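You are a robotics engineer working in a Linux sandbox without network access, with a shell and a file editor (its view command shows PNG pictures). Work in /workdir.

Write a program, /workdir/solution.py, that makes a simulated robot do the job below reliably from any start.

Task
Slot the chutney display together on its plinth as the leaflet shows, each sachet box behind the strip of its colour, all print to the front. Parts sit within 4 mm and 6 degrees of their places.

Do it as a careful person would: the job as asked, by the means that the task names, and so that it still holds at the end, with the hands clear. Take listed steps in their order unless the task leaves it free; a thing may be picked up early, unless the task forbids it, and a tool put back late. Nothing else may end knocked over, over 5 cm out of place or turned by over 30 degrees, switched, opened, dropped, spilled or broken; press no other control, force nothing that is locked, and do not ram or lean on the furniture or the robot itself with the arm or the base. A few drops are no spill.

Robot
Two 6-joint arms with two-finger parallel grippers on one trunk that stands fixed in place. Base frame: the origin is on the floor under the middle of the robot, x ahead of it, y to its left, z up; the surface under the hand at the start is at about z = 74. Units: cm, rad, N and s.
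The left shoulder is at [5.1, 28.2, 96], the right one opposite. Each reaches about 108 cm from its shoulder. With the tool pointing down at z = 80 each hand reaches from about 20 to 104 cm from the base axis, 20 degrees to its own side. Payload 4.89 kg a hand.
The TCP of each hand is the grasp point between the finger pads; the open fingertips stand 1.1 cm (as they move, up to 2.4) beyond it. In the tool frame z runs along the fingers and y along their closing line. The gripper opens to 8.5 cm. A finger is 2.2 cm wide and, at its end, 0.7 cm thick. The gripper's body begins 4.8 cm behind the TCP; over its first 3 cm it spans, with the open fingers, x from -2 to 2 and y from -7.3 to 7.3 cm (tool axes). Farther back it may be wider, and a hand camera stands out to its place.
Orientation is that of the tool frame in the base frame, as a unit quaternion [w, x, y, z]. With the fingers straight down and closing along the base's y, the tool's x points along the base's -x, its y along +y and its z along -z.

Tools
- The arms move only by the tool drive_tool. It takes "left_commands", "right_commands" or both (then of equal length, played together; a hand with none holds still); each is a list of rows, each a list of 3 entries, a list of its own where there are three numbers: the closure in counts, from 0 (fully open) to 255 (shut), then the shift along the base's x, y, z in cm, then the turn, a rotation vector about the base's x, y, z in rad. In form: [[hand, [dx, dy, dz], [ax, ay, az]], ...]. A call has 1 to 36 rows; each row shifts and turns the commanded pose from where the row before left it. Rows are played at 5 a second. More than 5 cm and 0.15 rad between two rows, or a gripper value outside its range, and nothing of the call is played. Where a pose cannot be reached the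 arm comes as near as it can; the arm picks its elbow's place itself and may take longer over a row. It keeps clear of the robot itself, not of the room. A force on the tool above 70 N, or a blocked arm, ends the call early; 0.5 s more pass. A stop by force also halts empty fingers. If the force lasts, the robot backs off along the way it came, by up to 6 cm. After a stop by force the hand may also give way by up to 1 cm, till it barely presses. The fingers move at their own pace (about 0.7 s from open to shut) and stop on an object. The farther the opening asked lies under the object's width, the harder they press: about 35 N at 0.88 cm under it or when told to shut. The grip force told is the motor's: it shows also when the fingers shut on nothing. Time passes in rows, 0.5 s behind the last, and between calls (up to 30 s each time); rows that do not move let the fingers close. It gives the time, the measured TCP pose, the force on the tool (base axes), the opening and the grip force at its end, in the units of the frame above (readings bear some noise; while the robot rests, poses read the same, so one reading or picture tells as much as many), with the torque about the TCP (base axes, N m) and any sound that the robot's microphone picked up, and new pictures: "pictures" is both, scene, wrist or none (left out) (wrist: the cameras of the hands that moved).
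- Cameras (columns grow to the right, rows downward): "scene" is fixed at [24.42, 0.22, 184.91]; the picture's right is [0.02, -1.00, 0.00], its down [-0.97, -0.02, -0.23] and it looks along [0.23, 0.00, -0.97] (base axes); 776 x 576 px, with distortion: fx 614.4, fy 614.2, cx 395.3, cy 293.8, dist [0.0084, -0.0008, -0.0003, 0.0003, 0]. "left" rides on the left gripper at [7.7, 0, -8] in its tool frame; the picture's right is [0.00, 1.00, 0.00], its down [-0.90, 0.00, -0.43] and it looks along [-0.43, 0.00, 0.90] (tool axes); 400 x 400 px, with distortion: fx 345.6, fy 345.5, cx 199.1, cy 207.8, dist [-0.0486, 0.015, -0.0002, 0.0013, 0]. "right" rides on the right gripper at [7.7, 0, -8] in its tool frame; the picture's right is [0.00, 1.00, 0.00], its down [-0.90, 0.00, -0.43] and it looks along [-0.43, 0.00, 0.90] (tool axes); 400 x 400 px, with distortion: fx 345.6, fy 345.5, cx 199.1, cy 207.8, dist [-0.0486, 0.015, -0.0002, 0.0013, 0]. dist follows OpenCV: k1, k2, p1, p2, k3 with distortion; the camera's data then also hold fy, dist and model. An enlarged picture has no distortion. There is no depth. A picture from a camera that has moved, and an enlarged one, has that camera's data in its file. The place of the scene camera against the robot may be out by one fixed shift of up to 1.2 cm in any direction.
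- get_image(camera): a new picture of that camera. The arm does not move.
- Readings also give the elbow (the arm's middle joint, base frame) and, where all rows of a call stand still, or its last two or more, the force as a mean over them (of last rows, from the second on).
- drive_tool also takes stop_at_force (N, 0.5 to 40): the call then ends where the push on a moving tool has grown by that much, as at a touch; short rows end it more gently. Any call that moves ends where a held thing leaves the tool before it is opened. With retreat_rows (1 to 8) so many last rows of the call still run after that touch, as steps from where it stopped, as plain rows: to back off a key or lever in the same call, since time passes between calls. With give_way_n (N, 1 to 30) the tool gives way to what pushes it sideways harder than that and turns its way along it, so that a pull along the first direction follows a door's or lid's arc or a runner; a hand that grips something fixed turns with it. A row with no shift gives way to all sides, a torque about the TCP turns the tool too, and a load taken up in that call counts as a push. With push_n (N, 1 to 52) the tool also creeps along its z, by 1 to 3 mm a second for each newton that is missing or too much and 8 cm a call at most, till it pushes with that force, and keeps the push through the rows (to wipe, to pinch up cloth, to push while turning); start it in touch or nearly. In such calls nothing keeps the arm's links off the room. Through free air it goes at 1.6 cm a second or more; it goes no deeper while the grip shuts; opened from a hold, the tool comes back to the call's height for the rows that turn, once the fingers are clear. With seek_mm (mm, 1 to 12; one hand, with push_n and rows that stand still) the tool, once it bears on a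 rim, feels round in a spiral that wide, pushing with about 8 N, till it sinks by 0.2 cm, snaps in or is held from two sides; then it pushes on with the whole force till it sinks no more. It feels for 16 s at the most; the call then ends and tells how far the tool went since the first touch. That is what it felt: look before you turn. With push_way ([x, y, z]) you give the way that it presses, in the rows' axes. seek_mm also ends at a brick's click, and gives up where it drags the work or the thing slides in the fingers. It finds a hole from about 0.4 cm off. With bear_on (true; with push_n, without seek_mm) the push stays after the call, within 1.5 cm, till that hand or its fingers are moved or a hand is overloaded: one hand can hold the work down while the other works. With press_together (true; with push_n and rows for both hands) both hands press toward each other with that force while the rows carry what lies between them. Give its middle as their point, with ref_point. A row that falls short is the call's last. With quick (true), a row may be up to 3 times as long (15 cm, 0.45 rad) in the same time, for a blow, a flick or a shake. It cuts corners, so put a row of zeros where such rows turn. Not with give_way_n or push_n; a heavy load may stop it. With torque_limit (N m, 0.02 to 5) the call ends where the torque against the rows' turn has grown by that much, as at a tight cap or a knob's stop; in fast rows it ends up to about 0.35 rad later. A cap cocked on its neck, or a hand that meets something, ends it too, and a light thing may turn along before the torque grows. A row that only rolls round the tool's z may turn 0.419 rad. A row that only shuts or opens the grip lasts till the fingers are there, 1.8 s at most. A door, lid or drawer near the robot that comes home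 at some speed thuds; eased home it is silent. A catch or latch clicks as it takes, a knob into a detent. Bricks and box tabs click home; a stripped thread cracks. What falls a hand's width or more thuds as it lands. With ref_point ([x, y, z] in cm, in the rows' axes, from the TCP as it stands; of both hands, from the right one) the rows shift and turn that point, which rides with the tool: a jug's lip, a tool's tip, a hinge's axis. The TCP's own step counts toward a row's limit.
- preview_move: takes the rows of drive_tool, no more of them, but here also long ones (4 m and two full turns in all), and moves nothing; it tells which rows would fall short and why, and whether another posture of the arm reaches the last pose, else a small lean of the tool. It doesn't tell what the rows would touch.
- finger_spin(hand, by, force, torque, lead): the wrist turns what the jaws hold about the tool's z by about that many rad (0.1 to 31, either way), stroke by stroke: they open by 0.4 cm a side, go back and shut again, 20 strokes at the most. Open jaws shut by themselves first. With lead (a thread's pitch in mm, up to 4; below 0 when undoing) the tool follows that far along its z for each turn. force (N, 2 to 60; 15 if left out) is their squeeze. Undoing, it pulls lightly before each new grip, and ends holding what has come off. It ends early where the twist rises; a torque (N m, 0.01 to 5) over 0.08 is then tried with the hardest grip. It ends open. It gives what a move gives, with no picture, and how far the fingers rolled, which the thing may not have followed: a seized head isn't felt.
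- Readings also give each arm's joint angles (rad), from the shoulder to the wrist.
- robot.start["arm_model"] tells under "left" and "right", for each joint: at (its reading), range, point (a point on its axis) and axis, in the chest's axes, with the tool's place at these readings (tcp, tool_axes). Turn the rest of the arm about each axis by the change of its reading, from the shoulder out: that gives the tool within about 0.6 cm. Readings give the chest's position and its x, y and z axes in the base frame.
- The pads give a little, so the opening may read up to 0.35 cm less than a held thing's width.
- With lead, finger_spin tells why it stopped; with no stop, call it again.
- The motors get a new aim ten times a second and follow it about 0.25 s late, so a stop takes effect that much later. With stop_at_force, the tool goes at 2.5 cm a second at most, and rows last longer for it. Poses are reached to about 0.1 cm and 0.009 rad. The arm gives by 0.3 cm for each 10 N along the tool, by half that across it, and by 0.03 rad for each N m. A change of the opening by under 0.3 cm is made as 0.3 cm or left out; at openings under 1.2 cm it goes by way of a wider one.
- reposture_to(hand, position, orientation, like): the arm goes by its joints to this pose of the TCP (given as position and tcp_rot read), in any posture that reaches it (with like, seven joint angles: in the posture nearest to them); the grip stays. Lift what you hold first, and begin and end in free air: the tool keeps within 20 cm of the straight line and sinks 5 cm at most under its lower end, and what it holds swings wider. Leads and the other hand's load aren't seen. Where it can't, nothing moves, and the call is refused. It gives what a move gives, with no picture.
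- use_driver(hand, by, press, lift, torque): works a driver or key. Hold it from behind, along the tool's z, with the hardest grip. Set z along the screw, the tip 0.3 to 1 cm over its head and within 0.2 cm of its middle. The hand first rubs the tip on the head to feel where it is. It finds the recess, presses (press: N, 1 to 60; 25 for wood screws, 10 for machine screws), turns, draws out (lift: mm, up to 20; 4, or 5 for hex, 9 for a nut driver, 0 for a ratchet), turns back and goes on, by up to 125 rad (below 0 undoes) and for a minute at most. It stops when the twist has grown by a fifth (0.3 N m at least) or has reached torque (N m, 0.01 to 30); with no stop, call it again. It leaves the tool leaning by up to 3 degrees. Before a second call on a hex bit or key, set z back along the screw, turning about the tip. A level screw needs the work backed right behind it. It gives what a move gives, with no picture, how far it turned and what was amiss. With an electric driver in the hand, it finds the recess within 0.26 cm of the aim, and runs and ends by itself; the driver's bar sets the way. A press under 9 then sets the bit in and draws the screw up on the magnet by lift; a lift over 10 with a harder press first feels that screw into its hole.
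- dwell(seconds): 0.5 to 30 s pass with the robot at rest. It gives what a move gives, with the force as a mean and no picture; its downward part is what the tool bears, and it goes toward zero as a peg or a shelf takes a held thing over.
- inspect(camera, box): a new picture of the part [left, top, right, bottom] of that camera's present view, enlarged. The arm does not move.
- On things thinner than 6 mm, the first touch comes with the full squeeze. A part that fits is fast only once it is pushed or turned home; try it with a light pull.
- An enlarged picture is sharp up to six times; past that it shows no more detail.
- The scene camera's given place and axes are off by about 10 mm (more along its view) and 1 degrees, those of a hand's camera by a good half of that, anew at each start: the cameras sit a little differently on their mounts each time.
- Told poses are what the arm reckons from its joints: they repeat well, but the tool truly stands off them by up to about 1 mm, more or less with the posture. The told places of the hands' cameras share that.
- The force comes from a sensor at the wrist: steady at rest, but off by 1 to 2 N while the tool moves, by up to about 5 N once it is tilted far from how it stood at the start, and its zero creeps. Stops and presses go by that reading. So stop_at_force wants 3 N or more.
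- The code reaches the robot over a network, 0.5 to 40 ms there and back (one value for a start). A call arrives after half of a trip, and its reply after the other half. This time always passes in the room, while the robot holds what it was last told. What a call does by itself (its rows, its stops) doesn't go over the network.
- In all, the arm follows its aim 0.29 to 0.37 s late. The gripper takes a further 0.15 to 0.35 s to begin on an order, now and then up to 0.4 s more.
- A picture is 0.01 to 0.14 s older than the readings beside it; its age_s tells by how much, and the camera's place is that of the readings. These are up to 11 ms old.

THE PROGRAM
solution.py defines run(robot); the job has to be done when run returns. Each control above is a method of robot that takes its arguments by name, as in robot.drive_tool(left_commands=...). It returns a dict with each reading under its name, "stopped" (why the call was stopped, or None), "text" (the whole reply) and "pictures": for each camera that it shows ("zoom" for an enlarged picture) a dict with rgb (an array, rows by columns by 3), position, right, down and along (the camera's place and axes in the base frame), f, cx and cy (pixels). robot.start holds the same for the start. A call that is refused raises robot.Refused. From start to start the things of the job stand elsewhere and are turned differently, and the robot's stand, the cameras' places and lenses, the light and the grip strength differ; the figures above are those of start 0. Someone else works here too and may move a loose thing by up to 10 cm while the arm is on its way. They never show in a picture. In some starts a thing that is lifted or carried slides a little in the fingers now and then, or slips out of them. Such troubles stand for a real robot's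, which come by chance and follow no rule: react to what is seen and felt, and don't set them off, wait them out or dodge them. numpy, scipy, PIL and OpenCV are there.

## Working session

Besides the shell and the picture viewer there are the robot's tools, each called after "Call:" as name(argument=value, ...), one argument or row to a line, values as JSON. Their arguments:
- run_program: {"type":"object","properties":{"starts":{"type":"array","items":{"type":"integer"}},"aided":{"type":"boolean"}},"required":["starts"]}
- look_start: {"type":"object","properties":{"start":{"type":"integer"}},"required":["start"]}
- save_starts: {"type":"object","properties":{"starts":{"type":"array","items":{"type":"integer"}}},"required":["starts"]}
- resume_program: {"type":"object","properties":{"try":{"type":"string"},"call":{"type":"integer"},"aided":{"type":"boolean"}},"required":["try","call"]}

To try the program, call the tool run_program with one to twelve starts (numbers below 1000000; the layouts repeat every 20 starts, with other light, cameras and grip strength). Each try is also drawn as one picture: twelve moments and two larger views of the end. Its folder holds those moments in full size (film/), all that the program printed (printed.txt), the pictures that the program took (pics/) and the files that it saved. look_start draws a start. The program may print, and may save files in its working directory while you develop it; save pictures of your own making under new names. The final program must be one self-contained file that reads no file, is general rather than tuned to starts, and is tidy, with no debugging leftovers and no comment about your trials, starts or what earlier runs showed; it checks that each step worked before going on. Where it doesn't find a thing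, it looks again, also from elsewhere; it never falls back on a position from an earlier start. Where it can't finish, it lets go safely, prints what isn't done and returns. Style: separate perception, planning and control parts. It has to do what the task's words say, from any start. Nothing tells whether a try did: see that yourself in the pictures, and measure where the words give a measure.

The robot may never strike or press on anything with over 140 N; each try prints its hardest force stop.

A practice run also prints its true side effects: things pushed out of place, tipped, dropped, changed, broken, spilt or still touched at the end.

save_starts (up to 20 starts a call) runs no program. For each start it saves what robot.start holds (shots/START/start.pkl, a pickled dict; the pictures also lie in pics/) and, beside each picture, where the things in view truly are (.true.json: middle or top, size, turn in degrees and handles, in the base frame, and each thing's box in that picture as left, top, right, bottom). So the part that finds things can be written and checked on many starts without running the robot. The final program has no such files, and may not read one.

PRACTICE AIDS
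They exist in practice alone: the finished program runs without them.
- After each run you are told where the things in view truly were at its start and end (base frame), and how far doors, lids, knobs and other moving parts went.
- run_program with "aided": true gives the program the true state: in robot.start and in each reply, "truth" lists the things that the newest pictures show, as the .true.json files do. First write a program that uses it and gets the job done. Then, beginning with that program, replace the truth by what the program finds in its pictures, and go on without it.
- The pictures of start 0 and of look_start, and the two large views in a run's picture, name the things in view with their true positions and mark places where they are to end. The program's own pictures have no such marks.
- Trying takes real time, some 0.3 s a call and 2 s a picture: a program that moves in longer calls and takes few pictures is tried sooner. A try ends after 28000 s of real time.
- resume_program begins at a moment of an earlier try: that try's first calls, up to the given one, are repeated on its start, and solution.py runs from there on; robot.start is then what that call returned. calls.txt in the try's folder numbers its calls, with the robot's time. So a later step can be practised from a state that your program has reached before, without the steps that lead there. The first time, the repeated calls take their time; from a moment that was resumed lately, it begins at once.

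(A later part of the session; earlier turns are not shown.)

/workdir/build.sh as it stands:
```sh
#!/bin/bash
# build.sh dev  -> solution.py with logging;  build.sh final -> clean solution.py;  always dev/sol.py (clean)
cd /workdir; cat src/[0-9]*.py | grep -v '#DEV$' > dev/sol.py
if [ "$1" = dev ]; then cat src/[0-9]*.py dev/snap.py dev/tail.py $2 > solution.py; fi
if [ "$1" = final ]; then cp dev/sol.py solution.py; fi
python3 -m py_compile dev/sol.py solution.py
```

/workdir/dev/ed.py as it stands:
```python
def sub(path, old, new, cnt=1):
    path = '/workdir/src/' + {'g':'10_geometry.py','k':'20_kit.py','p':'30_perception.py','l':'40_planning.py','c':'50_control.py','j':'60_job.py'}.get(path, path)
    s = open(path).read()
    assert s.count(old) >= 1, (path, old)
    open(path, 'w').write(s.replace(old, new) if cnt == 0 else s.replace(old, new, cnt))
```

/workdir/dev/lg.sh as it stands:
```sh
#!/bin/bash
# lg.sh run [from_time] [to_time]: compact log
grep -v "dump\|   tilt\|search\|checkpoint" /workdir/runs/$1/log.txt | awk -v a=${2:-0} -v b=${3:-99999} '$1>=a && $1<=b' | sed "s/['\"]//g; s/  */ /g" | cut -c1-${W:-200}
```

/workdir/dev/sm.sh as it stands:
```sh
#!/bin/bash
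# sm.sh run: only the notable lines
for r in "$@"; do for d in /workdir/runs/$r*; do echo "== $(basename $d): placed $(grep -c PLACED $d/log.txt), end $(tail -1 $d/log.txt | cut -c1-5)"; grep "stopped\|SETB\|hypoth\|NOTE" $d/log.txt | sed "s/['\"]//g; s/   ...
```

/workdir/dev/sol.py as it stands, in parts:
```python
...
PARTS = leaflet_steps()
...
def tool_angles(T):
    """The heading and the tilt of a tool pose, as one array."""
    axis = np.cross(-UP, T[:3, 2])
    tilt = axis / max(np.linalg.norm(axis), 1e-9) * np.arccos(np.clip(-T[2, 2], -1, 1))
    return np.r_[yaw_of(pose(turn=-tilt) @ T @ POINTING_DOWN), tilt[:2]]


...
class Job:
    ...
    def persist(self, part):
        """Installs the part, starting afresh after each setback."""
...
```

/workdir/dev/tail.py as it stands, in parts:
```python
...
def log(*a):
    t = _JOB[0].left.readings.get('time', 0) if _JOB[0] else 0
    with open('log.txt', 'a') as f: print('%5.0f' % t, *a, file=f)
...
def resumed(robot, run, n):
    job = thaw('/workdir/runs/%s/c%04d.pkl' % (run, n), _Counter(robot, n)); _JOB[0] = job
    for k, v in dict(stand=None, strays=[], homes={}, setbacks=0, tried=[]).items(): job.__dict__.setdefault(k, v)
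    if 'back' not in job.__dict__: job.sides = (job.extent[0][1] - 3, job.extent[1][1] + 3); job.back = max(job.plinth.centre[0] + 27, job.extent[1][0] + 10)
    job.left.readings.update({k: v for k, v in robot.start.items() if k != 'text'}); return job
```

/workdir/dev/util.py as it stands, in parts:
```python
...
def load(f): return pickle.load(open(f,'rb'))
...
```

Call:
run_program(
  starts=[24,25,26,27,28,29],
)

```text
start 24: the program ran to its end; ended at 833 s after 536 calls; force stops 0; side effects: none; picture: runs/038_start24/film.png
truly, at the start (base frame, cm): display plinth middle [57.8, 3.4, 75.2], turned -95.0 degrees; stepped rib middle [66.1, 38.3, 84.0], turned -74.0 degrees; stepped rib middle [70.9, 39.7, 84.0], turned -74.0 degrees; stepped rib middle [75.7, 41.0, 84.0], turned -74.0 degrees; display tread middle [42.3, -24.7, 75.6], turned -99.0 degrees; orange front strip middle [51.7, 34.2, 77.6], turned -74.0 degrees; mango sachet box middle [66.0, -21.9, 76.8], turned -89.0 degrees; display tread middle [50.5, -26.0, 75.6], turned -99.0 degrees; green front strip middle [56.5, 35.6, 77.6], turned -74.0 degrees; mint sachet box middle [40.1, 2.7, 76.8], turned -99.0 degrees; display tread middle [58.7, -27.4, 75.6], turned -99.0 degrees; purple front strip middle [46.9, 32.9, 77.6], turned -74.0 degrees; date sachet box middle [71.8, -20.1, 76.8], turned -89.0 degrees; red header board middle [61.3, 37.0, 81.1], turned -74.0 degrees; star flag middle [66.6, -35.4, 85.2], turned -100.0 degrees; tread rest middle [50.5, -26.0, 74.7], turned -99.0 degrees
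truly, at the end (base frame, cm): display plinth middle [57.8, 3.4, 75.2], turned -95.0 degrees; stepped rib middle [58.4, 10.9, 83.9], turned -5.0 degrees; stepped rib middle [57.8, 3.4, 83.9], turned -5.0 degrees; stepped rib middle [57.2, -4.1, 83.9], turned -5.0 degrees; display tread middle [51.6, 3.8, 80.6], turned -95.0 degrees; orange front strip middle [48.8, 4.1, 79.8], turned -95.0 degrees; mango sachet box middle [51.5, 3.9, 83.7], turned -95.0 degrees; display tread middle [57.5, 3.4, 85.1], turned 85.0 degrees; green front strip middle [54.8, 3.6, 84.3], turned -95.0 degrees; mint sachet box middle [57.5, 3.5, 88.2], turned -95.0 degrees; display tread middle [63.5, 2.9, 89.6], turned -95.0 degrees; purple front strip middle [60.8, 3.1, 88.8], turned -95.0 degrees; date sachet box middle [63.4, 3.0, 92.7], turned -94.0 degrees; red header board middle [66.7, 2.6, 95.9], turned -95.0 degrees; star flag middle [50.7, -8.2, 85.2], turned -95.0 degrees; coriander sauce bottle middle [51.2, -49.2, 84.2], turned -55.0 degrees
The display is built.

start 25: the program ran to its end; ended at 923 s after 598 calls; force stops 0; side effects: none; picture: runs/038_start25/film.png
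truly, at the start (base frame, cm): display plinth middle [61.8, -6.2, 75.2], turned -88.0 degrees; stepped rib middle [62.4, 24.5, 84.0], turned -88.0 degrees; stepped rib middle [67.4, 24.7, 84.0], turned -88.0 degrees; stepped rib middle [72.4, 24.9, 84.0], turned -88.0 degrees; display tread middle [43.3, -33.1, 75.6], turned -92.0 degrees; orange front strip middle [47.4, 23.9, 77.6], turned -88.0 degrees; mango sachet box middle [67.0, -31.2, 76.8], turned -93.0 degrees; display tread middle [51.6, -33.5, 75.6], turned -92.0 degrees; green front strip middle [52.4, 24.1, 77.6], turned -88.0 degrees; mint sachet box middle [42.1, -1.2, 76.8], turned 118.0 degrees; display tread middle [59.9, -33.8, 75.6], turned -92.0 degrees; purple front strip middle [42.4, 23.7, 77.6], turned -88.0 degrees; date sachet box middle [72.0, -31.3, 76.8], turned -89.0 degrees; red header board middle [57.4, 24.3, 81.1], turned -88.0 degrees; star flag middle [67.2, -45.7, 85.2], turned -75.0 degrees; leaflet middle [84.4, -28.0, 87.3], turned -90.0 degrees
truly, at the end (base frame, cm): display plinth middle [58.3, -1.9, 75.2], turned -88.0 degrees; stepped rib middle [58.1, 5.6, 83.9], turned 2.0 degrees; stepped rib middle [58.4, -1.9, 83.9], turned 2.0 degrees; stepped rib middle [58.7, -9.4, 83.9], turned 2.0 degrees; display tread middle [52.1, -2.2, 80.6], turned -88.0 degrees; orange front strip middle [49.4, -2.2, 79.8], turned -88.0 degrees; mango sachet box middle [52.1, -2.1, 83.7], turned -88.0 degrees; display tread middle [58.1, -1.9, 85.1], turned -88.0 degrees; green front strip middle [55.4, -2.0, 84.3], turned -88.0 degrees; mint sachet box middle [58.0, -1.9, 88.2], turned -88.0 degrees; display tread middle [64.1, -1.7, 89.6], turned -88.0 degrees; purple front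 strip middle [61.4, -1.8, 88.8], turned -88.0 degrees; date sachet box middle [64.1, -1.6, 92.7], turned -88.0 degrees; red header board middle [67.4, -1.6, 95.9], turned -88.0 degrees; star flag middle [52.5, -14.1, 85.2], turned -88.0 degrees; coriander sauce bottle middle [51.2, -59.2, 84.2], turned -55.0 degrees
The display is built.

start 26: the program ran to its end; ended at 464 s after 351 calls; force stops 0; side effects: none; picture: runs/038_start26/film.png
truly, at the start (base frame, cm): display plinth middle [41.6, -11.3, 75.2], turned -91.0 degrees; stepped rib middle [49.9, 19.2, 84.0], turned -102.0 degrees; stepped rib middle [54.7, 18.2, 84.0], turned -102.0 degrees; stepped rib middle [59.6, 17.1, 84.0], turned -102.0 degrees; display tread middle [27.9, -41.4, 75.6], turned -84.0 degrees; orange front strip middle [35.2, 22.4, 77.6], turned -102.0 degrees; mango sachet box middle [52.7, -35.1, 76.8], turned -89.0 degrees; display tread middle [36.2, -40.5, 75.6], turned -84.0 degrees; green front strip middle [40.1, 21.4, 77.6], turned -102.0 degrees; display tread middle [44.4, -39.6, 75.6], turned -84.0 degrees; purple front strip middle [30.3, 23.5, 77.6], turned -102.0 degrees; date sachet box middle [57.5, -37.0, 76.8], turned -90.0 degrees; red header board middle [45.0, 20.3, 81.1], turned -102.0 degrees; star flag middle [51.0, -51.4, 85.2], turned -88.0 degrees; leaflet middle [69.4, -33.0, 87.3], turned -90.0 degrees; flag foot middle [51.6, -51.4, 75.5], turned -88.0 degrees
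truly, at the end (base frame, cm): display plinth middle [41.6, -11.3, 75.2], turned -91.0 degrees; stepped rib middle [41.7, -3.8, 83.9], turned -1.0 degrees; stepped rib middle [41.6, -11.3, 83.9], turned -1.0 degrees; stepped rib middle [41.5, -18.8, 83.9], turned -1.0 degrees; display tread middle [27.1, -19.7, 75.9], turned 154.0 degrees; orange front strip middle [35.2, 22.4, 77.6], turned -102.0 degrees; mango sachet box middle [52.7, -35.1, 76.8], turned -89.0 degrees; display tread middle [36.2, -40.5, 75.6], turned -84.0 degrees; green front strip middle [40.1, 21.4, 77.6], turned -102.0 degrees; mint sachet box middle [25.0, -7.2, 76.8], turned -94.0 degrees; display tread middle [44.4, -39.6, 75.6], turned -84.0 degrees; purple front strip middle [30.3, 23.5, 77.6], turned -102.0 degrees; date sachet box middle [57.5, -37.0, 76.8], turned -90.0 degrees; red header board middle [45.0, 20.3, 81.1], turned -102.0 degrees; star flag middle [51.0, -51.4, 85.2], turned -88.0 degrees; tread rest middle [36.2, -40.5, 74.7], turned -84.0 degrees
266 SETBACK lowest tread no grasp of it has room and is in reach
288 SETBACK lowest tread it slipped out of the fingers
348 SETBACK lowest tread it slipped out of the fingers
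402 SETBACK lowest tread the fingers touched something on their way in
458 SETBACK lowest tread the fingers touched something on their way in
461 SETBACK lowest tread the left arm did not get where it was sent
Stopped: the lowest tread failed, as the left arm did not get where it was sent.
Not in place: lowest tread, middle tread, top tread, orange strip, green strip, purple strip, orange box, green box, purple box, header, flag

start 27: the program ran to its end; ended at 825 s after 527 calls; force stops 0; side effects: none; picture: runs/038_start27/film.png
truly, at the start (base frame, cm): display plinth middle [60.2, 13.5, 75.2], turned -96.0 degrees; stepped rib middle [60.7, 43.2, 84.0], turned -94.0 degrees; stepped rib middle [65.7, 42.9, 84.0], turned -94.0 degrees; stepped rib middle [70.7, 42.5, 84.0], turned -94.0 degrees; display tread middle [41.7, -21.7, 75.6], turned -76.0 degrees; orange front strip middle [45.8, 44.2, 77.6], turned -94.0 degrees; mango sachet box middle [67.4, -17.7, 76.8], turned -89.0 degrees; display tread middle [49.8, -19.6, 75.6], turned -76.0 degrees; green front strip middle [50.8, 43.9, 77.6], turned -94.0 degrees; mint sachet box middle [41.8, 9.6, 76.8], turned 80.0 degrees; display tread middle [57.8, -17.6, 75.6], turned -76.0 degrees; purple front strip middle [40.8, 44.6, 77.6], turned -94.0 degrees; date sachet box middle [72.5, -17.0, 76.8], turned -90.0 degrees; red header board middle [55.8, 43.5, 81.1], turned -94.0 degrees; star flag middle [69.9, -32.0, 85.2], turned -93.0 degrees; board stand middle [55.8, 43.5, 75.0], turned -94.0 degrees
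truly, at the end (base frame, cm): display plinth middle [60.2, 13.5, 75.2], turned -96.0 degrees; stepped rib middle [61.0, 21.0, 83.9], turned -6.0 degrees; stepped rib middle [60.2, 13.5, 83.9], turned -6.0 degrees; stepped rib middle [59.4, 6.0, 83.9], turned -6.0 degrees; display tread middle [54.0, 14.1, 80.6], turned 84.0 degrees; orange front strip middle [51.3, 14.4, 79.8], turned -96.0 degrees; mango sachet box middle [54.0, 14.1, 83.7], turned -96.0 degrees; display tread middle [60.0, 13.6, 85.1], turned 84.0 degrees; green front strip middle [57.3, 13.8, 84.3], turned -96.0 degrees; mint sachet box middle [59.9, 13.5, 88.2], turned -96.0 degrees; display tread middle [66.0, 13.0, 89.6], turned 84.0 degrees; purple front strip middle [63.2, 13.2, 88.8], turned -96.0 degrees; date sachet box middle [65.9, 13.0, 92.7], turned -96.0 degrees; red header board middle [69.2, 12.5, 95.9], turned -96.0 degrees; star flag middle [52.7, 2.4, 85.2], turned -96.0 degrees; coriander sauce bottle middle [51.2, -44.2, 84.2], turned -55.0 degrees
The display is built.

start 28: the program ran to its end; ended at 837 s after 568 calls; force stops 0; side effects: none; picture: runs/038_start28/film.png
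truly, at the start (base frame, cm): display plinth middle [64.4, -2.3, 75.2], turned -92.0 degrees; stepped rib middle [73.7, 30.3, 84.0], turned -86.0 degrees; stepped rib middle [78.7, 30.6, 84.0], turned -86.0 degrees; stepped rib middle [83.7, 30.9, 84.0], turned -86.0 degrees; display tread middle [46.5, -31.2, 75.6], turned -82.0 degrees; orange front strip middle [58.7, 29.4, 77.6], turned -86.0 degrees; mango sachet box middle [71.0, -25.9, 76.8], turned -94.0 degrees; display tread middle [54.7, -30.0, 75.6], turned -82.0 degrees; green front strip middle [63.7, 29.7, 77.6], turned -86.0 degrees; mint sachet box middle [47.0, -0.4, 76.8], turned -116.0 degrees; display tread middle [62.9, -28.8, 75.6], turned -82.0 degrees; purple front strip middle [53.7, 29.0, 77.6], turned -86.0 degrees; date sachet box middle [77.0, -27.0, 76.8], turned -92.0 degrees; red header board middle [68.7, 30.0, 81.1], turned -86.0 degrees; star flag middle [70.7, -41.2, 85.2], turned -107.0 degrees; tread rest middle [54.7, -30.0, 74.7], turned -82.0 degrees
truly, at the end (base frame, cm): display plinth middle [64.4, -2.3, 75.2], turned -92.0 degrees; stepped rib middle [64.7, 5.2, 83.9], turned -2.0 degrees; stepped rib middle [64.4, -2.3, 83.9], turned -2.0 degrees; stepped rib middle [64.1, -9.8, 83.9], turned -2.0 degrees; display tread middle [58.1, -2.0, 80.6], turned -92.0 degrees; orange front strip middle [55.4, -2.0, 79.8], turned -92.0 degrees; mango sachet box middle [58.2, -2.1, 83.7], turned -92.0 degrees; display tread middle [64.1, -2.2, 85.1], turned 88.0 degrees; green front strip middle [61.5, -2.2, 84.3], turned -92.0 degrees; mint sachet box middle [64.1, -2.2, 88.2], turned -92.0 degrees; display tread middle [70.1, -2.5, 89.6], turned -92.0 degrees; purple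 front strip middle [67.4, -2.4, 88.8], turned -92.0 degrees; date sachet box middle [70.1, -2.5, 92.7], turned -92.0 degrees; red header board middle [73.4, -2.7, 95.9], turned -92.0 degrees; star flag middle [57.8, -13.8, 85.2], turned -92.0 degrees; coriander sauce bottle middle [56.2, -54.2, 84.2], turned -55.0 degrees
The display is built.

start 29: the program ran to its end; ended at 893 s after 541 calls; force stops 0; side effects: none; picture: runs/038_start29/film.png
truly, at the start (base frame, cm): display plinth middle [60.7, -5.9, 75.2], turned -83.0 degrees; stepped rib middle [63.7, 29.6, 84.0], turned -81.0 degrees; stepped rib middle [68.7, 30.4, 84.0], turned -81.0 degrees; stepped rib middle [73.6, 31.2, 84.0], turned -81.0 degrees; display tread middle [41.8, -35.1, 75.6], turned -82.0 degrees; orange front strip middle [48.9, 27.2, 77.6], turned -81.0 degrees; mango sachet box middle [67.1, -31.7, 76.8], turned -92.0 degrees; display tread middle [50.1, -33.8, 75.6], turned -82.0 degrees; green front strip middle [53.8, 28.0, 77.6], turned -81.0 degrees; mint sachet box middle [42.0, -2.9, 76.8], turned -99.0 degrees; display tread middle [58.3, -32.6, 75.6], turned -82.0 degrees; purple front strip middle [44.0, 26.4, 77.6], turned -81.0 degrees; date sachet box middle [72.2, -31.1, 76.8], turned -90.0 degrees; red header board middle [58.8, 28.8, 81.1], turned -81.0 degrees; star flag middle [69.3, -44.4, 85.2], turned -81.0 degrees; tread rest middle [50.1, -33.8, 74.7], turned -82.0 degrees
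truly, at the end (base frame, cm): display plinth middle [60.7, -5.9, 75.2], turned -83.0 degrees; stepped rib middle [59.8, 1.6, 83.9], turned 7.0 degrees; stepped rib middle [60.7, -5.9, 83.9], turned 7.0 degrees; stepped rib middle [61.7, -13.3, 83.9], turned 7.0 degrees; display tread middle [54.5, -6.6, 80.6], turned -83.0 degrees; orange front strip middle [51.8, -7.0, 79.8], turned -83.0 degrees; mango sachet box middle [54.4, -6.7, 83.7], turned -83.0 degrees; display tread middle [60.5, -5.9, 85.1], turned -83.0 degrees; green front strip middle [57.8, -6.3, 84.3], turned -83.0 degrees; mint sachet box middle [60.3, -5.9, 88.2], turned -83.0 degrees; display tread middle [66.4, -5.2, 89.6], turned -83.0 degrees; purple front strip middle [63.7, -5.5, 88.8], turned -83.0 degrees; date sachet box middle [66.4, -5.2, 92.7], turned -83.0 degrees; red header board middle [69.7, -4.7, 95.9], turned -83.0 degrees; star flag middle [56.0, -18.3, 85.2], turned -83.0 degrees; coriander sauce bottle middle [51.2, -59.2, 84.2], turned -55.0 degrees
The display is built.
```

```bash
cd /workdir && W=200 dev/lg.sh 038_start26 240 470 | grep -v "guess\|silhou"; grep checkpoint runs/038_start26/log.txt; dev/sm.sh 038_start25
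```

```text
 244 support [0.95/182, 0.96/75, 0.95/189, 0.64/65] slip [ 0.06 0.00 0.06 | -0.00 -0.15 -0.07] plinth [-0.01 -0.01 -0.01 | 0.01 0.01 0.03] view [ 0.00 -0.04 0.02 | 
 244 display 0.95 cover 0.98 print None
 244 line up right rib [-0.04 -0.06 -0.10 | -0.11 -0.01 0.24] ribs 
 252 lowered right rib 0.02 [1.5, 0.2, 3.9] [0.05, 0.11, -0.01]
 252 support [0.89/125, 0.97/76, 0.92/163, 0.57/50] slip [ 0.06 0.01 0.01 | -0.15 -0.25 -0.07] plinth [-0.02 -0.01 0.06 | 0.00 0.01 -0.04] view [ 0.02 0.01 0.01 | 
 252 display 0.94 cover 1.00 print None
 252 seated? [ 0.04 0.02 0.01 | 0.12 -0.09 0.16]
 257 support [0.90/182, 0.98/125, 0.93/164, 0.68/71] slip [ 0.02 0.03 0.01 | -0.01 -0.07 0.09] plinth [ 0.02 -0.01 -0.04 | 0.00 -0.00 0.02] view [ 0.02 -0.03 -0.00 | 
 257 display 0.93 cover 1.00 print None
 257 PLACED right rib True [ 0.02 0.03 0.01 | -0.01 -0.07 0.09]
 266 support [0.95/161/1.00, 0.89/116/1.00]
 266 inspect cream [ 27.98 -41.38 75.56] yaw 96.3 tilt 0.1 True 2 2
 266 SETBACK lowest tread no grasp of it has room and is in reach
 266 at [(left, array([ 20.93, 5.28, 103.52]), 8.52), (right, array([ 24.61, -41.79, 99.93]), 8.52)]
 272 support [0.99/168/1.00, 0.80/104/1.00]
 272 inspect cream [ 27.93 -41.39 75.5 ] yaw 96.2 tilt 0.1 True 2 2
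 279 support [0.99/169/1.00, 1.00/42/1.00, 0.69/90/0.99, 1.00/97/1.00]
 279 grasp cream [ 27.86 -41.39 75.49] yaw 96.2 tilt 0.2 opening 5.4 width 4.6 [ 2.2 0. -0.4] True 1 [96.25 -0.48 5.81]
 284 gripped 4.56 18.4 [0.1 0.4 0.9]
 286 lifted True [-0.1 -0.2 -0.6] 4.56
 288 left stopped: stopped in row 7 (left hand): the held thing left the tool; the comman [27.95, -39.21, 97.22] [-0.3, 0.0, 0.5] 4.17
 288 SETBACK lowest tread it slipped out of the fingers
 288 at [(left, array([ 27.95, -39.21, 97.22]), 4.17), (right, array([ 42.06, -45.96, 113.89]), 8.52)]
 311 LOCATED lowest tread cream [ 27.55 -41.25 75.58] yaw 95.7 tilt 0.1 
 335 support 1.00/97 
 335 grasp cream [ 27.51 -41.24 75.55] yaw 95.6 tilt 0.1 opening 5.4 width 4.6 [2.2 0. 0. ] True 1 [95.64 -0.52 5.61]
 341 gripped 4.56 18.0 [ 0.4 -0.1 0.9]
 343 lifted True [-0.4 0.2 -0.7] 4.56
 348 left stopped: stopped in row 26 (left hand): the held thing left the tool; the comma [31.99, -22.03, 98.75] [0.2, -0.7, 0.4] 4.17
 348 SETBACK lowest tread it slipped out of the fingers
 348 at [(left, array([ 31.99, -22.03, 98.75]), 4.17), (right, array([ 41.93, -46.03, 113.93]), 8.52)]
 373 LOCATED lowest tread cream [ 27.11 -19.68 75.98] yaw -26.0 tilt 15.0 
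 399 support 0.95/96 
 399 grasp cream [ 27.13 -19.72 75.85] yaw -26.0 tilt 15.5 opening 5.4 width 4.6 [0. 0. 0.] True 1 [154.43 -1. -12.5 ]
 402 SETBACK lowest tread the fingers touched something on their way in
 402 at [(left, array([ 42.01, 46.08, 113.91]), 5.49), (right, array([ 26.42, -19.62, 79.03]), 5.4)]
 430 LOCATED lowest tread cream [ 27.13 -19.66 75.93] yaw -26.0 tilt 14.2 
 455 support 0.91/95 
 455 grasp cream [ 27.19 -19.75 75.74] yaw -26.0 tilt 15.5 opening 5.9 width 4.6 [0. 0. 0.] True 1 [-24.95 3.53 -15.08]
 458 SETBACK lowest tread the fingers touched something on their way in
 458 at [(left, array([ 25.99, -19.93, 80.05]), 5.88), (right, array([ 42. , -45.87, 113.92]), 8.52)]
 461 SETBACK lowest tread the left arm did not get where it was sent
 461 at [(left, array([ 24.8 , -20.15, 84.9 ]), 5.88), (right, array([ 42. , -45.87, 113.92]), 8.52)]
  110    checkpoint 100 left rib
  159    checkpoint 129 middle rib
  208    checkpoint 159 right rib
  257    checkpoint 189 lowest tread
  266    checkpoint 204 setback
  266    checkpoint 204 lowest tread
  288    checkpoint 228 setback
  292    checkpoint 230 lowest tread
  348    checkpoint 276 setback
  353    checkpoint 278 lowest tread
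  402    checkpoint 314 setback
  406    checkpoint 315 lowest tread
  458    checkpoint 346 setback
  460    checkpoint 347 lowest tread
  461    checkpoint 348 setback
== 038_start25: placed 14, end   923
 561 left stopped:  5 (left hand):  changed by as much [61.41, -1.64, 96.73] [0.2, 0.1, 1.1] 0.47
 561 NOTE again
 617 right stopped:  14 (right hand):  changed by as mu [52.11, -1.94, 87.03] [0.5, 1.1, -0.3] 2.66
 666 right stopped:  13 (right hand):  changed by as mu [58.03, -1.88, 91.56] [0.3, 0.9, -0.3] 2.66
 709 right stopped:  14 (right hand):  changed by as mu [64.09, -1.59, 95.97] [0.5, 0.9, 0.4] 2.66
 750 left stopped:  13 (left hand):  changed by as muc [67.37, -1.43, 103.4] [-0.2, 0.0, 0.5] 0.47
 768 NOTE again
 770 hypotheses [0.82 0.82 0.82 0.82 0.83 0.37]
 772 hypotheses [0.84 0.85]
 780 left stopped:  15 (left hand):  changed by as muc [67.34, -1.67, 103.31] [0.4, 0.0, 0.2] 0.47
 791 left stopped:  2 (left hand): it sank and bears again, or is held from [67.12, -1.52, 101.29] [-0.8, 0.0, 0.4] 0.47
 791 NOTE again
 806 left stopped:  13 (left hand):  changed by as muc [67.4, -1.63, 103.3] [-0.4, 0.1, 0.7] 0.47
 823 NOTE again
```

View /workdir/runs/038_start26/film.png

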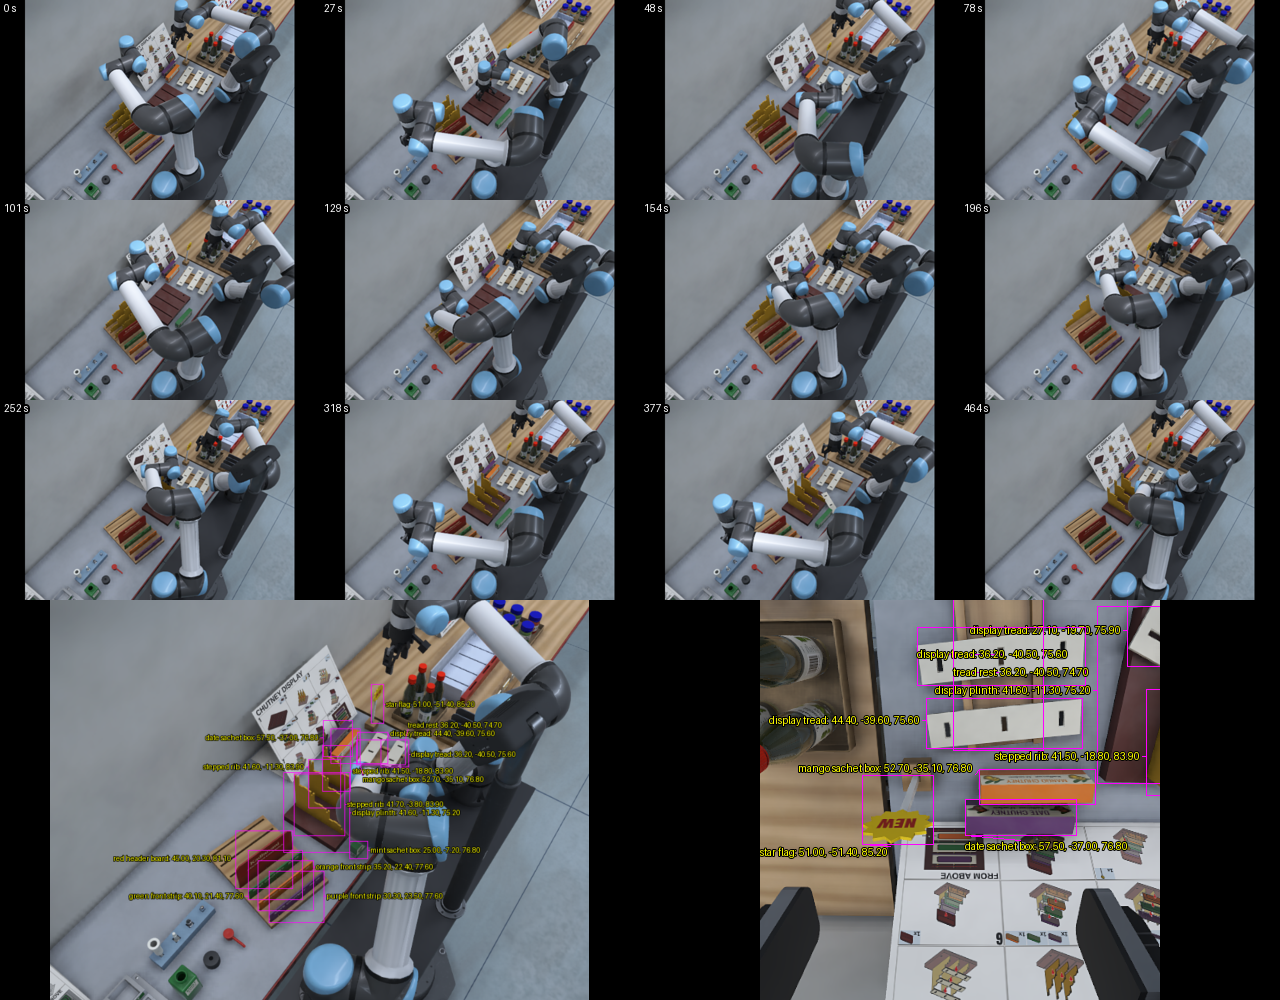

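```bash
cd /workdir && python3 - <<'EOF'
import sys; sys.path.insert(0,'/workdir/dev')
from ed import sub
sub('c','''        log("   tilt", np.degrees(sent - reached), finished)  #DEV
''','''        if finished and (shift >= 0.6 or turn >= 0.03): log("SHORT", self.name, miss, self.readings["text"][:420].replace("\\n", " "))  #DEV
''')
sub('c','''        return not rows or "short" not in self.robot.preview_move(**{f"{self.name}_commands": rows})["text"]
''','''        text = rows and self.robot.preview_move(**{f"{self.name}_commands": rows})["text"]  #DEV
        if rows and "short" in text: log("   preview", self.name, goals[-1][:3, 3], np.degrees(tool_angles(goals[-1])), text[:330].replace("\\n", " "))  #DEV
        return not rows or "short" not in text  #DEV
        return not rows or "short" not in self.robot.preview_move(**{f"{self.name}_commands": rows})["text"]
''')
EOF
cat > /tmp/exp.py <<'X'
def experiment(robot):
    job = resumed(robot, '038_start26', 189)
    globals()['ATTEMPTS'] = 4
    try:
        job.persist(PARTS[3]); print('done')
    except Setback as s: print('Stopped', s)
X
./build.sh dev /tmp/exp.py
```

```text
(no output)
```

Call:
resume_program(
  try="038_start26",
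  call=189,
)

```text
start 26: the program ran to its end; ended at 429 s after 134 calls; force stops 0; side effects: none; picture: runs/039_start26/film.png
truly, at the start (base frame, cm): display plinth middle [41.6, -11.3, 75.2], turned -91.0 degrees; stepped rib middle [49.9, 19.2, 84.0], turned -102.0 degrees; stepped rib middle [54.7, 18.2, 84.0], turned -102.0 degrees; stepped rib middle [59.6, 17.1, 84.0], turned -102.0 degrees; display tread middle [27.9, -41.4, 75.6], turned -84.0 degrees; orange front strip middle [35.2, 22.4, 77.6], turned -102.0 degrees; mango sachet box middle [52.7, -35.1, 76.8], turned -89.0 degrees; display tread middle [36.2, -40.5, 75.6], turned -84.0 degrees; green front strip middle [40.1, 21.4, 77.6], turned -102.0 degrees; display tread middle [44.4, -39.6, 75.6], turned -84.0 degrees; purple front strip middle [30.3, 23.5, 77.6], turned -102.0 degrees; date sachet box middle [57.5, -37.0, 76.8], turned -90.0 degrees; red header board middle [45.0, 20.3, 81.1], turned -102.0 degrees; star flag middle [51.0, -51.4, 85.2], turned -88.0 degrees; leaflet middle [69.4, -33.0, 87.3], turned -90.0 degrees; flag foot middle [51.6, -51.4, 75.5], turned -88.0 degrees
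truly, at the end (base frame, cm): display plinth middle [41.6, -11.3, 75.2], turned -91.0 degrees; stepped rib middle [41.7, -3.8, 83.9], turned -1.0 degrees; stepped rib middle [41.6, -11.3, 83.9], turned -1.0 degrees; stepped rib middle [41.5, -18.8, 83.9], turned -1.0 degrees; display tread middle [35.4, -11.2, 80.6], turned 89.0 degrees; orange front strip middle [35.2, 22.4, 77.6], turned -102.0 degrees; mango sachet box middle [52.7, -35.1, 76.8], turned -89.0 degrees; display tread middle [36.2, -40.5, 75.6], turned -84.0 degrees; green front strip middle [40.1, 21.4, 77.6], turned -102.0 degrees; mint sachet box middle [25.0, -7.2, 76.8], turned -94.0 degrees; display tread middle [44.4, -39.6, 75.6], turned -84.0 degrees; purple front strip middle [30.3, 23.5, 77.6], turned -102.0 degrees; date sachet box middle [57.5, -37.0, 76.8], turned -90.0 degrees; red header board middle [45.0, 20.3, 81.1], turned -102.0 degrees; star flag middle [51.0, -51.4, 85.2], turned -88.0 degrees; tread rest middle [36.2, -40.5, 74.7], turned -84.0 degrees
266 SETBACK lowest tread no grasp of it has room and is in reach
289 SETBACK lowest tread it slipped out of the fingers
350 SETBACK lowest tread it slipped out of the fingers
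done
```

```bash
cd /workdir && W=480 dev/lg.sh 039_start26 240 470 | grep -v "guess\|silhou\|support\|display 0"
```

```text
 262 preview right [ 21.94 -42.08 99.91] [ 6.24 -0.38 3.48] right hand would fall short: row 2, 3 (row 2: the arm would meet the robots body; short by 5.5 cm and 0.524 rad; no clear posture reaches the last pose from here; it does with the tool turned by [-0.262, -0.035, 0.017] rad about the base axes)
 266 inspect cream [ 27.98 -41.41 75.56] yaw 96.3 tilt 0.0 True 2 2
 266 preview right [ 28.23 -43.59 77.16] [-83.73 -0.01 0.05] right hand would fall short: row 4, 5 (row 4: the arm would meet the robots body; short by 4.6 cm and 0.0 rad; another posture of the arm reaches the last pose)
 266 preview right [ 27.75 -39.22 77.16] [96.27 -0.01 0.05] right hand would fall short: row 4, 5 (row 4: the arm would meet the robots body; short by 4.9 cm and 0.0 rad; another posture of the arm reaches the last pose)
 266 preview right [ 28.23 -43.59 77.16] [-83.73 -0.01 0.05] right hand would fall short: row 4, 5 (row 4: the arm would meet the robots body; short by 4.6 cm and 0.0 rad; another posture of the arm reaches the last pose)
 266 preview right [ 27.75 -39.22 77.16] [96.27 -0.01 0.05] right hand would fall short: row 4, 5 (row 4: the arm would meet the robots body; short by 4.9 cm and 0.0 rad; another posture of the arm reaches the last pose)
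 266 preview right [ 28.45 -43.57 77.15] [-83.73 -0.63 5.74] right hand would fall short: row 4, 5 (row 4: the arm would meet the robots body; short by 0.9 cm and 0.0 rad; no clear posture reaches the last pose from here; it does with the tool turned by [-0.035, 0.262, 0.0] rad about the base axes)
 266 preview right [ 27.97 -39.2 77.15] [96.27 -0.63 5.74] right hand would fall short: row 4, 5 (row 4: the arm would meet the robots body; short by 1.2 cm and 0.0 rad; no clear posture reaches the last pose from here; it does with the tool turned by [0.035, -0.262, 0.0] rad about the base axes)
 266 preview right [ 28. -43.62 77.15] [-83.73 0.62 -5.65] right hand would fall short: row 2, 3, 4, 5 (row 2: the arm would meet the robots body; short by 0.2 cm and 0.105 rad; another posture of the arm reaches the last pose)
 266 preview right [ 27.52 -39.25 77.15] [96.27 0.62 -5.65] right hand would fall short: row 3, 4, 5 (row 3: the arm would meet the robots body; short by 0.5 cm and 0.244 rad; another posture of the arm reaches the last pose)
 266 SETBACK lowest tread no grasp of it has room and is in reach
 266 at [(left, array([ 20.9 , 5.31, 103.54]), 8.52), (right, array([ 24.6 , -41.75, 99.98]), 8.52)]
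 268 preview left [ 21.96 -42.07 99.91] [ 6.27 -0.38 3.48] left hand would fall short: row 2, 3 (row 2: the arm would meet the other arm; short by 15.9 cm and 0.349 rad; another posture of the arm reaches the last pose)
 273 inspect cream [ 27.93 -41.4 75.48] yaw 96.3 tilt 0.1 True 2 2
 273 preview left [ 27.69 -39.22 77.08] [96.32 0. 0.1 ] left hand would fall short: row 5 (row 5: the arm would meet the other arm; short by 1.7 cm and 0.0 rad; no clear posture reaches the last pose from here; it does with the tool turned by [-0.262, -0.035, 0.0] rad about the base axes)
 273 preview left [ 28.18 -43.59 77.08] [-83.68 0. 0.1 ] left hand would fall short: row 3, 5 (row 3: joint 3 at its end (1 is at the shoulder); short by 1.8 cm and 0.663 rad; no clear posture reaches the last pose from here; it does with the tool turned by [-0.209, 0.157, 0.0] rad about the base axes)
 273 preview left [ 27.69 -39.22 77.08] [96.32 0. 0.1 ] left hand would fall short: row 5 (row 5: the arm would meet the other arm; short by 1.7 cm and 0.0 rad; no clear posture reaches the last pose from here; it does with the tool turned by [-0.262, -0.035, 0.0] rad about the base axes)
 273 preview left [ 28.18 -43.59 77.08] [-83.68 0. 0.1 ] left hand would fall short: row 3, 5 (row 3: joint 3 at its end (1 is at the shoulder); short by 1.8 cm and 0.663 rad; no clear posture reaches the last pose from here; it does with the tool turned by [-0.209, 0.157, 0.0] rad about the base axes)
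 280 preview left [ 27.61 -39.2 77.08] [96.28 0.15 0.11] left hand would fall short: row 4 (row 4: the arm would meet the other arm; short by 1.8 cm and 0.0 rad; no clear posture reaches the last pose from here; it does with the tool turned by [-0.209, 0.157, 0.0] rad about the base axes)
 280 preview left [ 28.09 -43.58 77.07] [-83.72 0.15 0.11] left hand would fall short: row 5, 7 (row 5: joint 3 at its end (1 is at the shoulder); short by 1.1 cm and 0.646 rad; no clear posture reaches the last pose from here; it does with the tool turned by [-0.209, 0.157, 0.0] rad about the base axes)
 280 preview left [ 27.61 -39.2 77.08] [96.28 0.15 0.11] left hand would fall short: row 4 (row 4: the arm would meet the other arm; short by 1.8 cm and 0.0 rad; no clear posture reaches the last pose from here; it does with the tool turned by [-0.209, 0.157, 0.0] rad about the base axes)
 280 preview left [ 28.09 -43.58 77.07] [-83.72 0.15 0.11] left hand would fall short: row 5, 7 (row 5: joint 3 at its end (1 is at the shoulder); short by 1.1 cm and 0.646 rad; no clear posture reaches the last pose from here; it does with the tool turned by [-0.209, 0.157, 0.0] rad about the base axes)
 280 grasp cream [ 27.85 -41.39 75.47] yaw 96.3 tilt 0.2 opening 5.4 width 4.6 [ 2.2 0. -0.4] True 1 [96.29 -0.47 5.81]
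 285 gripped 4.56 18.6 [-0.1 0.1 1.1]
 287 lifted True [ 0.2 -0.1 -1. ] 4.56
 289 left stopped: stopped in row 7 (left hand): the held thing left the tool; the comman [27.85, -39.19, 97.18] [0.4, -0.4, 0.2] 4.17
 289 SETBACK lowest tread it slipped out of the fingers
 289 at [(left, array([ 27.85, -39.19, 97.18]), 4.17), (right, array([ 42.06, -45.98, 113.95]), 8.52)]
 306 preview right [ 15.18 -41.4 105.92] [ 0. 0. -4.5] right hand would fall short: row 1, 2 (row 1: the arm would meet the robots body; short by 1.4 cm and 0.122 rad; no clear posture reaches the last pose from here; it does with the tool turned by [0.0, 0.262, 0.0] rad about the base axes)
 306 preview right [ 21.49 -41.4 107.92] [0. 0. 7.5] right hand would fall short: row 2 (row 2: the arm would meet the robots body; short by 3.1 cm and 0.297 rad; no clear posture reaches the last pose from here; it does with the tool turned by [-0.262, 0.0, 0.035] rad about the base axes)
 306 preview right [ 21.53 -52.39 105.92] [60. 3.9 -2.25] right hand would fall short: row 1, 2, 3 (row 1: the arm would meet the robots body; short by 1.4 cm and 0.14 rad; another posture of the arm reaches the last pose)
 306 preview right [ 24.68 -46.93 107.92] [60. -6.5 3.75] right hand would fall short: row 3 (row 3: the arm would meet the robots body; short by 5.9 cm and 0.733 rad; another posture of the arm reaches the last pose)
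 312 LOCATED lowest tread cream [ 27.63 -41.3 75.57] yaw 96.2 tilt 0.0 
 319 preview right [ 27.87 -43.49 77.57] [-83.82 0.01 -0.05] right hand would fall short: row 3, 4 (row 3: the arm would meet the robots body; short by 5.0 cm and 0.0 rad; another posture of the arm reaches the last pose)
 319 preview left [ 27.87 -43.49 77.57] [-83.82 0.01 -0.05] left hand would fall short: row 2, 4 (row 2: joint 3 at its end (1 is at the shoulder); short by 0.9 cm and 0.017 rad; no clear posture reaches the last pose from here; it does with the tool turned by [-0.209, 0.157, 0.0] rad about the base axes)
 319 preview right [ 27.4 -39.12 77.57] [96.18 0.01 -0.05] right hand would fall short: row 4, 5 (row 4: the arm would meet the robots body; short by 5.2 cm and 0.0 rad; another posture of the arm reaches the last pose)
 319 preview left [ 27.4 -39.12 77.57] [96.18 0.01 -0.05] left hand would fall short: row 5 (row 5: the arm would meet the other arm; short by 2.5 cm and 0.0 rad; no clear posture reaches the last pose from here; it does with the tool turned by [-0.209, 0.157, 0.0] rad about the base axes)
 319 preview right [ 27.87 -43.49 77.57] [-83.82 0.01 -0.05] right hand would fall short: row 3, 4 (row 3: the arm would meet the robots body; short by 5.0 cm and 0.0 rad; another posture of the arm reaches the last pose)
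 319 preview left [ 27.87 -43.49 77.57] [-83.82 0.01 -0.05] left hand would fall short: row 2, 4 (row 2: joint 3 at its end (1 is at the shoulder); short by 0.9 cm and 0.017 rad; no clear posture reaches the last pose from here; it does with the tool turned by [-0.209, 0.157, 0.0] rad about the base axes)
 319 preview right [ 27.4 -39.12 77.57] [96.18 0.01 -0.05] right hand would fall short: row 4, 5 (row 4: the arm would meet the robots body; short by 5.2 cm and 0.0 rad; another posture of the arm reaches the last pose)
 319 preview left [ 27.4 -39.12 77.57] [96.18 0.01 -0.05] left hand would fall short: row 5 (row 5: the arm would meet the other arm; short by 2.5 cm and 0.0 rad; no clear posture reaches the last pose from here; it does with the tool turned by [-0.209, 0.157, 0.0] rad about the base axes)
 319 preview right [ 27.63 -41.31 77.57] [-83.82 0.01 -0.05] right hand would fall short: row 3, 4 (row 3: the arm would meet the robots body; short by 5.2 cm and 0.0 rad; another posture of the arm reaches the last pose)
 319 preview left [ 27.63 -41.31 77.57] [-83.82 0.01 -0.05] left hand would fall short: row 4 (row 4: the arm would meet the other arm; short by 1.9 cm and 0.0 rad; no clear posture reaches the last pose from here; it does with the tool turned by [-0.209, 0.157, 0.0] rad about the base axes)
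 319 preview right [ 27.16 -36.93 77.57] [96.18 0.01 -0.05] right hand would fall short: row 4, 5 (row 4: the arm would meet the robots body; short by 5.1 cm and 0.0 rad; another posture of the arm reaches the last pose)
 319 preview left [ 27.16 -36.93 77.57] [96.18 0.01 -0.05] left hand would fall short: row 5 (row 5: the arm would meet the other arm; short by 1.9 cm and 0.0 rad; no clear posture reaches the last pose from here; it does with the tool turned by [-0.262, -0.035, 0.0] rad about the base axes)
 319 preview right [ 28.11 -45.68 77.57] [-83.82 0.01 -0.05] right hand would fall short: row 3, 4 (row 3: the arm would meet the robots body; short by 4.6 cm and 0.0 rad; another posture of the arm reaches the last pose)
 319 preview left [ 28.11 -45.68 77.57] [-83.82 0.01 -0.05] left hand would fall short: row 2, 3 (row 2: joint 3 at its end (1 is at the shoulder); short by 3.5 cm and 0.052 rad; another posture of the arm reaches the last pose)
 319 preview right [ 27.63 -41.31 77.57] [96.18 0.01 -0.05] right hand would fall short: row 4, 5 (row 4: the arm would meet the robots body; short by 5.2 cm and 0.0 rad; another posture of the arm reaches the last pose)
 319 preview left [ 27.63 -41.31 77.57] [96.18 0.01 -0.05] left hand would fall short: row 5 (row 5: the arm would meet the other arm; short by 1.9 cm and 0.0 rad; no clear posture reaches the last pose from here; it does with the tool turned by [-0.209, 0.157, 0.0] rad about the base axes)
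 319 preview right [ 28.09 -43.47 77.56] [-83.82 -0.6 5.65] right hand would fall short: row 3, 4 (row 3: the arm would meet the robots body; short by 1.5 cm and 0.0 rad; no clear posture reaches the last pose from here; it does with the tool turned by [-0.035, 0.262, 0.0] rad about the base axes)
 319 preview left [ 28.09 -43.47 77.56] [-83.82 -0.6 5.65] left hand would fall short: row 2, 3, 4 (row 2: the arm would meet the other arm; short by 2.3 cm and 0.035 rad; another posture of the arm reaches the last pose)
 319 preview right [ 27.62 -39.09 77.56] [96.18 -0.6 5.65] right hand would fall short: row 4, 5 (row 4: the arm would meet the robots body; short by 1.7 cm and 0.0 rad; no clear posture reaches the last pose from here; it does with the tool turned by [-0.157, -0.209, 0.017] rad about the base axes)
 337 grasp cream [ 27.54 -41.32 75.55] yaw 96.2 tilt 0.1 opening 5.4 width 4.6 [2.2 0. 0. ] True 1 [96.17 -0.56 5.61]
 342 gripped 4.59 17.7 [ 0.1 -0.3 0.4]
 344 lifted True [-0.5 -0.1 -0.6] 4.59
 350 left stopped: stopped in row 27 (left hand): the held thing left the tool; the comma [32.26, -21.39, 98.77] [-0.3, -0.4, 0.7] 4.05
 350 SETBACK lowest tread it slipped out of the fingers
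 350 at [(left, array([ 32.26, -21.39, 98.77]), 4.05), (right, array([ 41.93, -46.02, 113.96]), 8.52)]
 374 LOCATED lowest tread cream [ 23.45 -21.81 78.6 ] yaw -8.2 tilt 10.2 
 396 grasp cream [ 23.36 -21.82 78.47] yaw -8.1 tilt 10.0 opening 5.9 width 4.6 [2.2 0. 0. ] True 1 [-8.15 1.95 9.79]
 401 gripped 4.56 18.5 [-0.3 0.2 0.4]
 403 lifted True [-0.2 -0.2 -0.8] 4.56
 420 line up lowest tread [-0.16 -0.08 0.04 | -1.25 0.37 -0.23] ribs [-0.02 0.05 0.03]
 425 right stopped: stopped in row 8 (right hand): the force on the tool changed by as muc [35.35, -13.56, 82.65] [0.0, 0.4, 0.2] 4.56
 425 lowered lowest tread 0.02 [0.0, 0.4, 0.2] [-0.06, -0.02, 0.0]
 425 seated? [ 0.01 0.05 0.06 | -0.41 0.09 -0.03]
 429 PLACED lowest tread True [-0.01 0.05 -0.02 | -0.39 -0.26 -0.01]
```

```bash
cd /workdir && grep -l "no grasp of it\|could not reach\|could not be carried\|did not get where" runs/*/log.txt | while read f; do echo $f $(grep -h "no grasp of it\|could not reach\|could not be carried\|did not get where" $f | head -2 | cut -c1-90); done; ls runs | grep -w "0.._start6"; python3 - <<'EOF'
import json,glob,numpy as np
for s in range(20):
    T={}
    for f in glob.glob(f'/workdir/shots/{s}/**/*.true.json',recursive=True):
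        d=json.load(open(f)); L=d.get('things',d) if isinstance(d,dict) else d
        for t in L:
            if 'centre' in t: T[(t['name'],tuple(np.round(t['centre'])))]=t['centre']
    out=[]
    for (n,_),c in T.items():
        if any(k in n for k in ('display tread','strip','mint','plinth')):
            d=min(np.hypot(c[0]-5.1,c[1]-28.2),np.hypot(c[0]-5.1,c[1]+28.2))
            if d<33: out.append('%s (%.0f,%.0f) %.0f'%(n.split()[-1] if 'mint' not in n else 'mint',c[0],c[1],d))
    print(s,out)
EOF
python3 - <<'EOF'
import pickle,numpy as np
np.set_printoptions(precision=2,suppress=True)
d=pickle.load(open('/workdir/shots/6/start.pkl','rb'))
print(d['arm_model']['right'])
EOF
```

```text
runs/010_start0/log.txt 415 SETBACK lowest tread the right arm did not get where it was sent
runs/018_start0/log.txt 458 SETBACK green strip no grasp of it has room and is in reach
runs/020_start5/log.txt 336 SETBACK top tread no grasp of it has room and is in reach 336 SETBACK top tread no grasp of it has room and is in reach
runs/021_start6/log.txt 307 SETBACK lowest tread no grasp of it has room and is in reach
runs/025_start14/log.txt 721 SETBACK header the right arm could not reach 724 SETBACK header the right arm could not reach
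runs/025_start15/log.txt 531 SETBACK green strip no grasp of it has room and is in reach
runs/031_start2/log.txt 776 SETBACK orange box the right arm did not get where it was sent 804 SETBACK orange box the right arm did not get where it was sent
runs/038_start26/log.txt 266 SETBACK lowest tread no grasp of it has room and is in reach 461 SETBACK lowest tread the left arm did not get where it was sent
runs/039_start26/log.txt 266 SETBACK lowest tread no grasp of it has room and is in reach
006_start6
007_start6
008_start6
009_start6
021_start6
024_start6
0 ['tread (37,-26) 32']
1 []
2 []
3 ['tread (36,-29) 30']
4 []
5 []
6 ['tread (28,-41) 26', 'strip (35,22) 31', 'mint (25,-7) 29', 'strip (30,24) 26']
7 []
8 []
9 []
10 []
11 []
12 []
13 ['tread (38,-29) 33']
14 []
15 []
16 []
17 []
18 []
19 []
{'at': [-0.35535, -0.22078, 0.0, 2.10155, 1.87955, 1.57097, -0.3557], 'range': [[-2.96706, 2.96706], [-1.65806, 1.95477], [0.0, 0.0], [0.03491, 2.86234], [-1.15192, 4.76475], [-2.96706, 2.96706], [-3.05433, 3.05433]], 'point': [[6.0, -42.0, 0.0], [10.8, -29.06, 0.0], [10.8, -29.06, 0.0], [-2.48, -38.11, 41.47], [32.52, -51.09, 29.51], [36.94, -39.19, 29.51], [46.3, -42.67, 19.5]], 'axis': [[0.0, 0.0, 1.0], [0.3479, 0.9375, 0.0], [0.0, 0.0, 0.0], [0.3479, 0.9375, 0.0], [-0.3479, -0.9375, 0.0], [-0.9375, 0.3479, 0.0011], [-0.0011, 0.0002, -1.0]], 'slides': [False, False, False, False, False, False, False], 'tcp': [46.28, -42.66, 5.3], 'tool_axes': [[-1.0, -0.0004, 0.0011], [-0.0004, 1.0, 0.0002], [-0.0011, 0.0002, -1.0]]}
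```

```bash
cd /workdir && cat > /tmp/exp.py <<'X'
def experiment(robot):
    job = resumed(robot, '038_start26', 278)
    globals()['ATTEMPTS'] = 3
    try:
        job.persist(PARTS[3]); print('done')
    except Setback as s: print('Stopped', s)
X
./build.sh dev /tmp/exp.py
```

```text
(no output)
```

Call:
resume_program(
  try="038_start26",
  call=278,
)

```text
start 26: the program ran to its end; ended at 360 s after 3 calls; force stops 0; side effects: none; picture: runs/040_start26/film.png
truly, at the start (base frame, cm): display plinth middle [41.6, -11.3, 75.2], turned -91.0 degrees; stepped rib middle [49.9, 19.2, 84.0], turned -102.0 degrees; stepped rib middle [54.7, 18.2, 84.0], turned -102.0 degrees; stepped rib middle [59.6, 17.1, 84.0], turned -102.0 degrees; display tread middle [27.9, -41.4, 75.6], turned -84.0 degrees; orange front strip middle [35.2, 22.4, 77.6], turned -102.0 degrees; mango sachet box middle [52.7, -35.1, 76.8], turned -89.0 degrees; display tread middle [36.2, -40.5, 75.6], turned -84.0 degrees; green front strip middle [40.1, 21.4, 77.6], turned -102.0 degrees; display tread middle [44.4, -39.6, 75.6], turned -84.0 degrees; purple front strip middle [30.3, 23.5, 77.6], turned -102.0 degrees; date sachet box middle [57.5, -37.0, 76.8], turned -90.0 degrees; red header board middle [45.0, 20.3, 81.1], turned -102.0 degrees; star flag middle [51.0, -51.4, 85.2], turned -88.0 degrees; leaflet middle [69.4, -33.0, 87.3], turned -90.0 degrees; flag foot middle [51.6, -51.4, 75.5], turned -88.0 degrees
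truly, at the end (base frame, cm): display plinth middle [41.6, -11.3, 75.2], turned -91.0 degrees; stepped rib middle [41.7, -3.8, 83.9], turned -1.0 degrees; stepped rib middle [41.6, -11.3, 83.9], turned -1.0 degrees; stepped rib middle [41.5, -18.8, 83.9], turned -1.0 degrees; display tread middle [24.9, -22.0, 78.4], turned 176.0 degrees; orange front strip middle [35.2, 22.4, 77.6], turned -102.0 degrees; mango sachet box middle [52.7, -35.1, 76.8], turned -89.0 degrees; display tread middle [36.2, -40.5, 75.6], turned -84.0 degrees; green front strip middle [40.1, 21.4, 77.6], turned -102.0 degrees; mint sachet box middle [25.0, -7.2, 76.8], turned -94.0 degrees; display tread middle [44.4, -39.6, 75.6], turned -84.0 degrees; purple front strip middle [30.3, 23.5, 77.6], turned -102.0 degrees; date sachet box middle [57.5, -37.0, 76.8], turned -90.0 degrees; red header board middle [45.0, 20.3, 81.1], turned -102.0 degrees; star flag middle [51.0, -51.4, 85.2], turned -88.0 degrees; coriander sauce bottle middle [43.8, -64.2, 84.2], turned -140.0 degrees
358 SETBACK lowest tread the left arm did not get where it was sent
359 SETBACK lowest tread the left arm did not get where it was sent
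360 SETBACK lowest tread the left arm did not get where it was sent
Stopped the lowest tread failed, as the left arm did not get where it was sent
```

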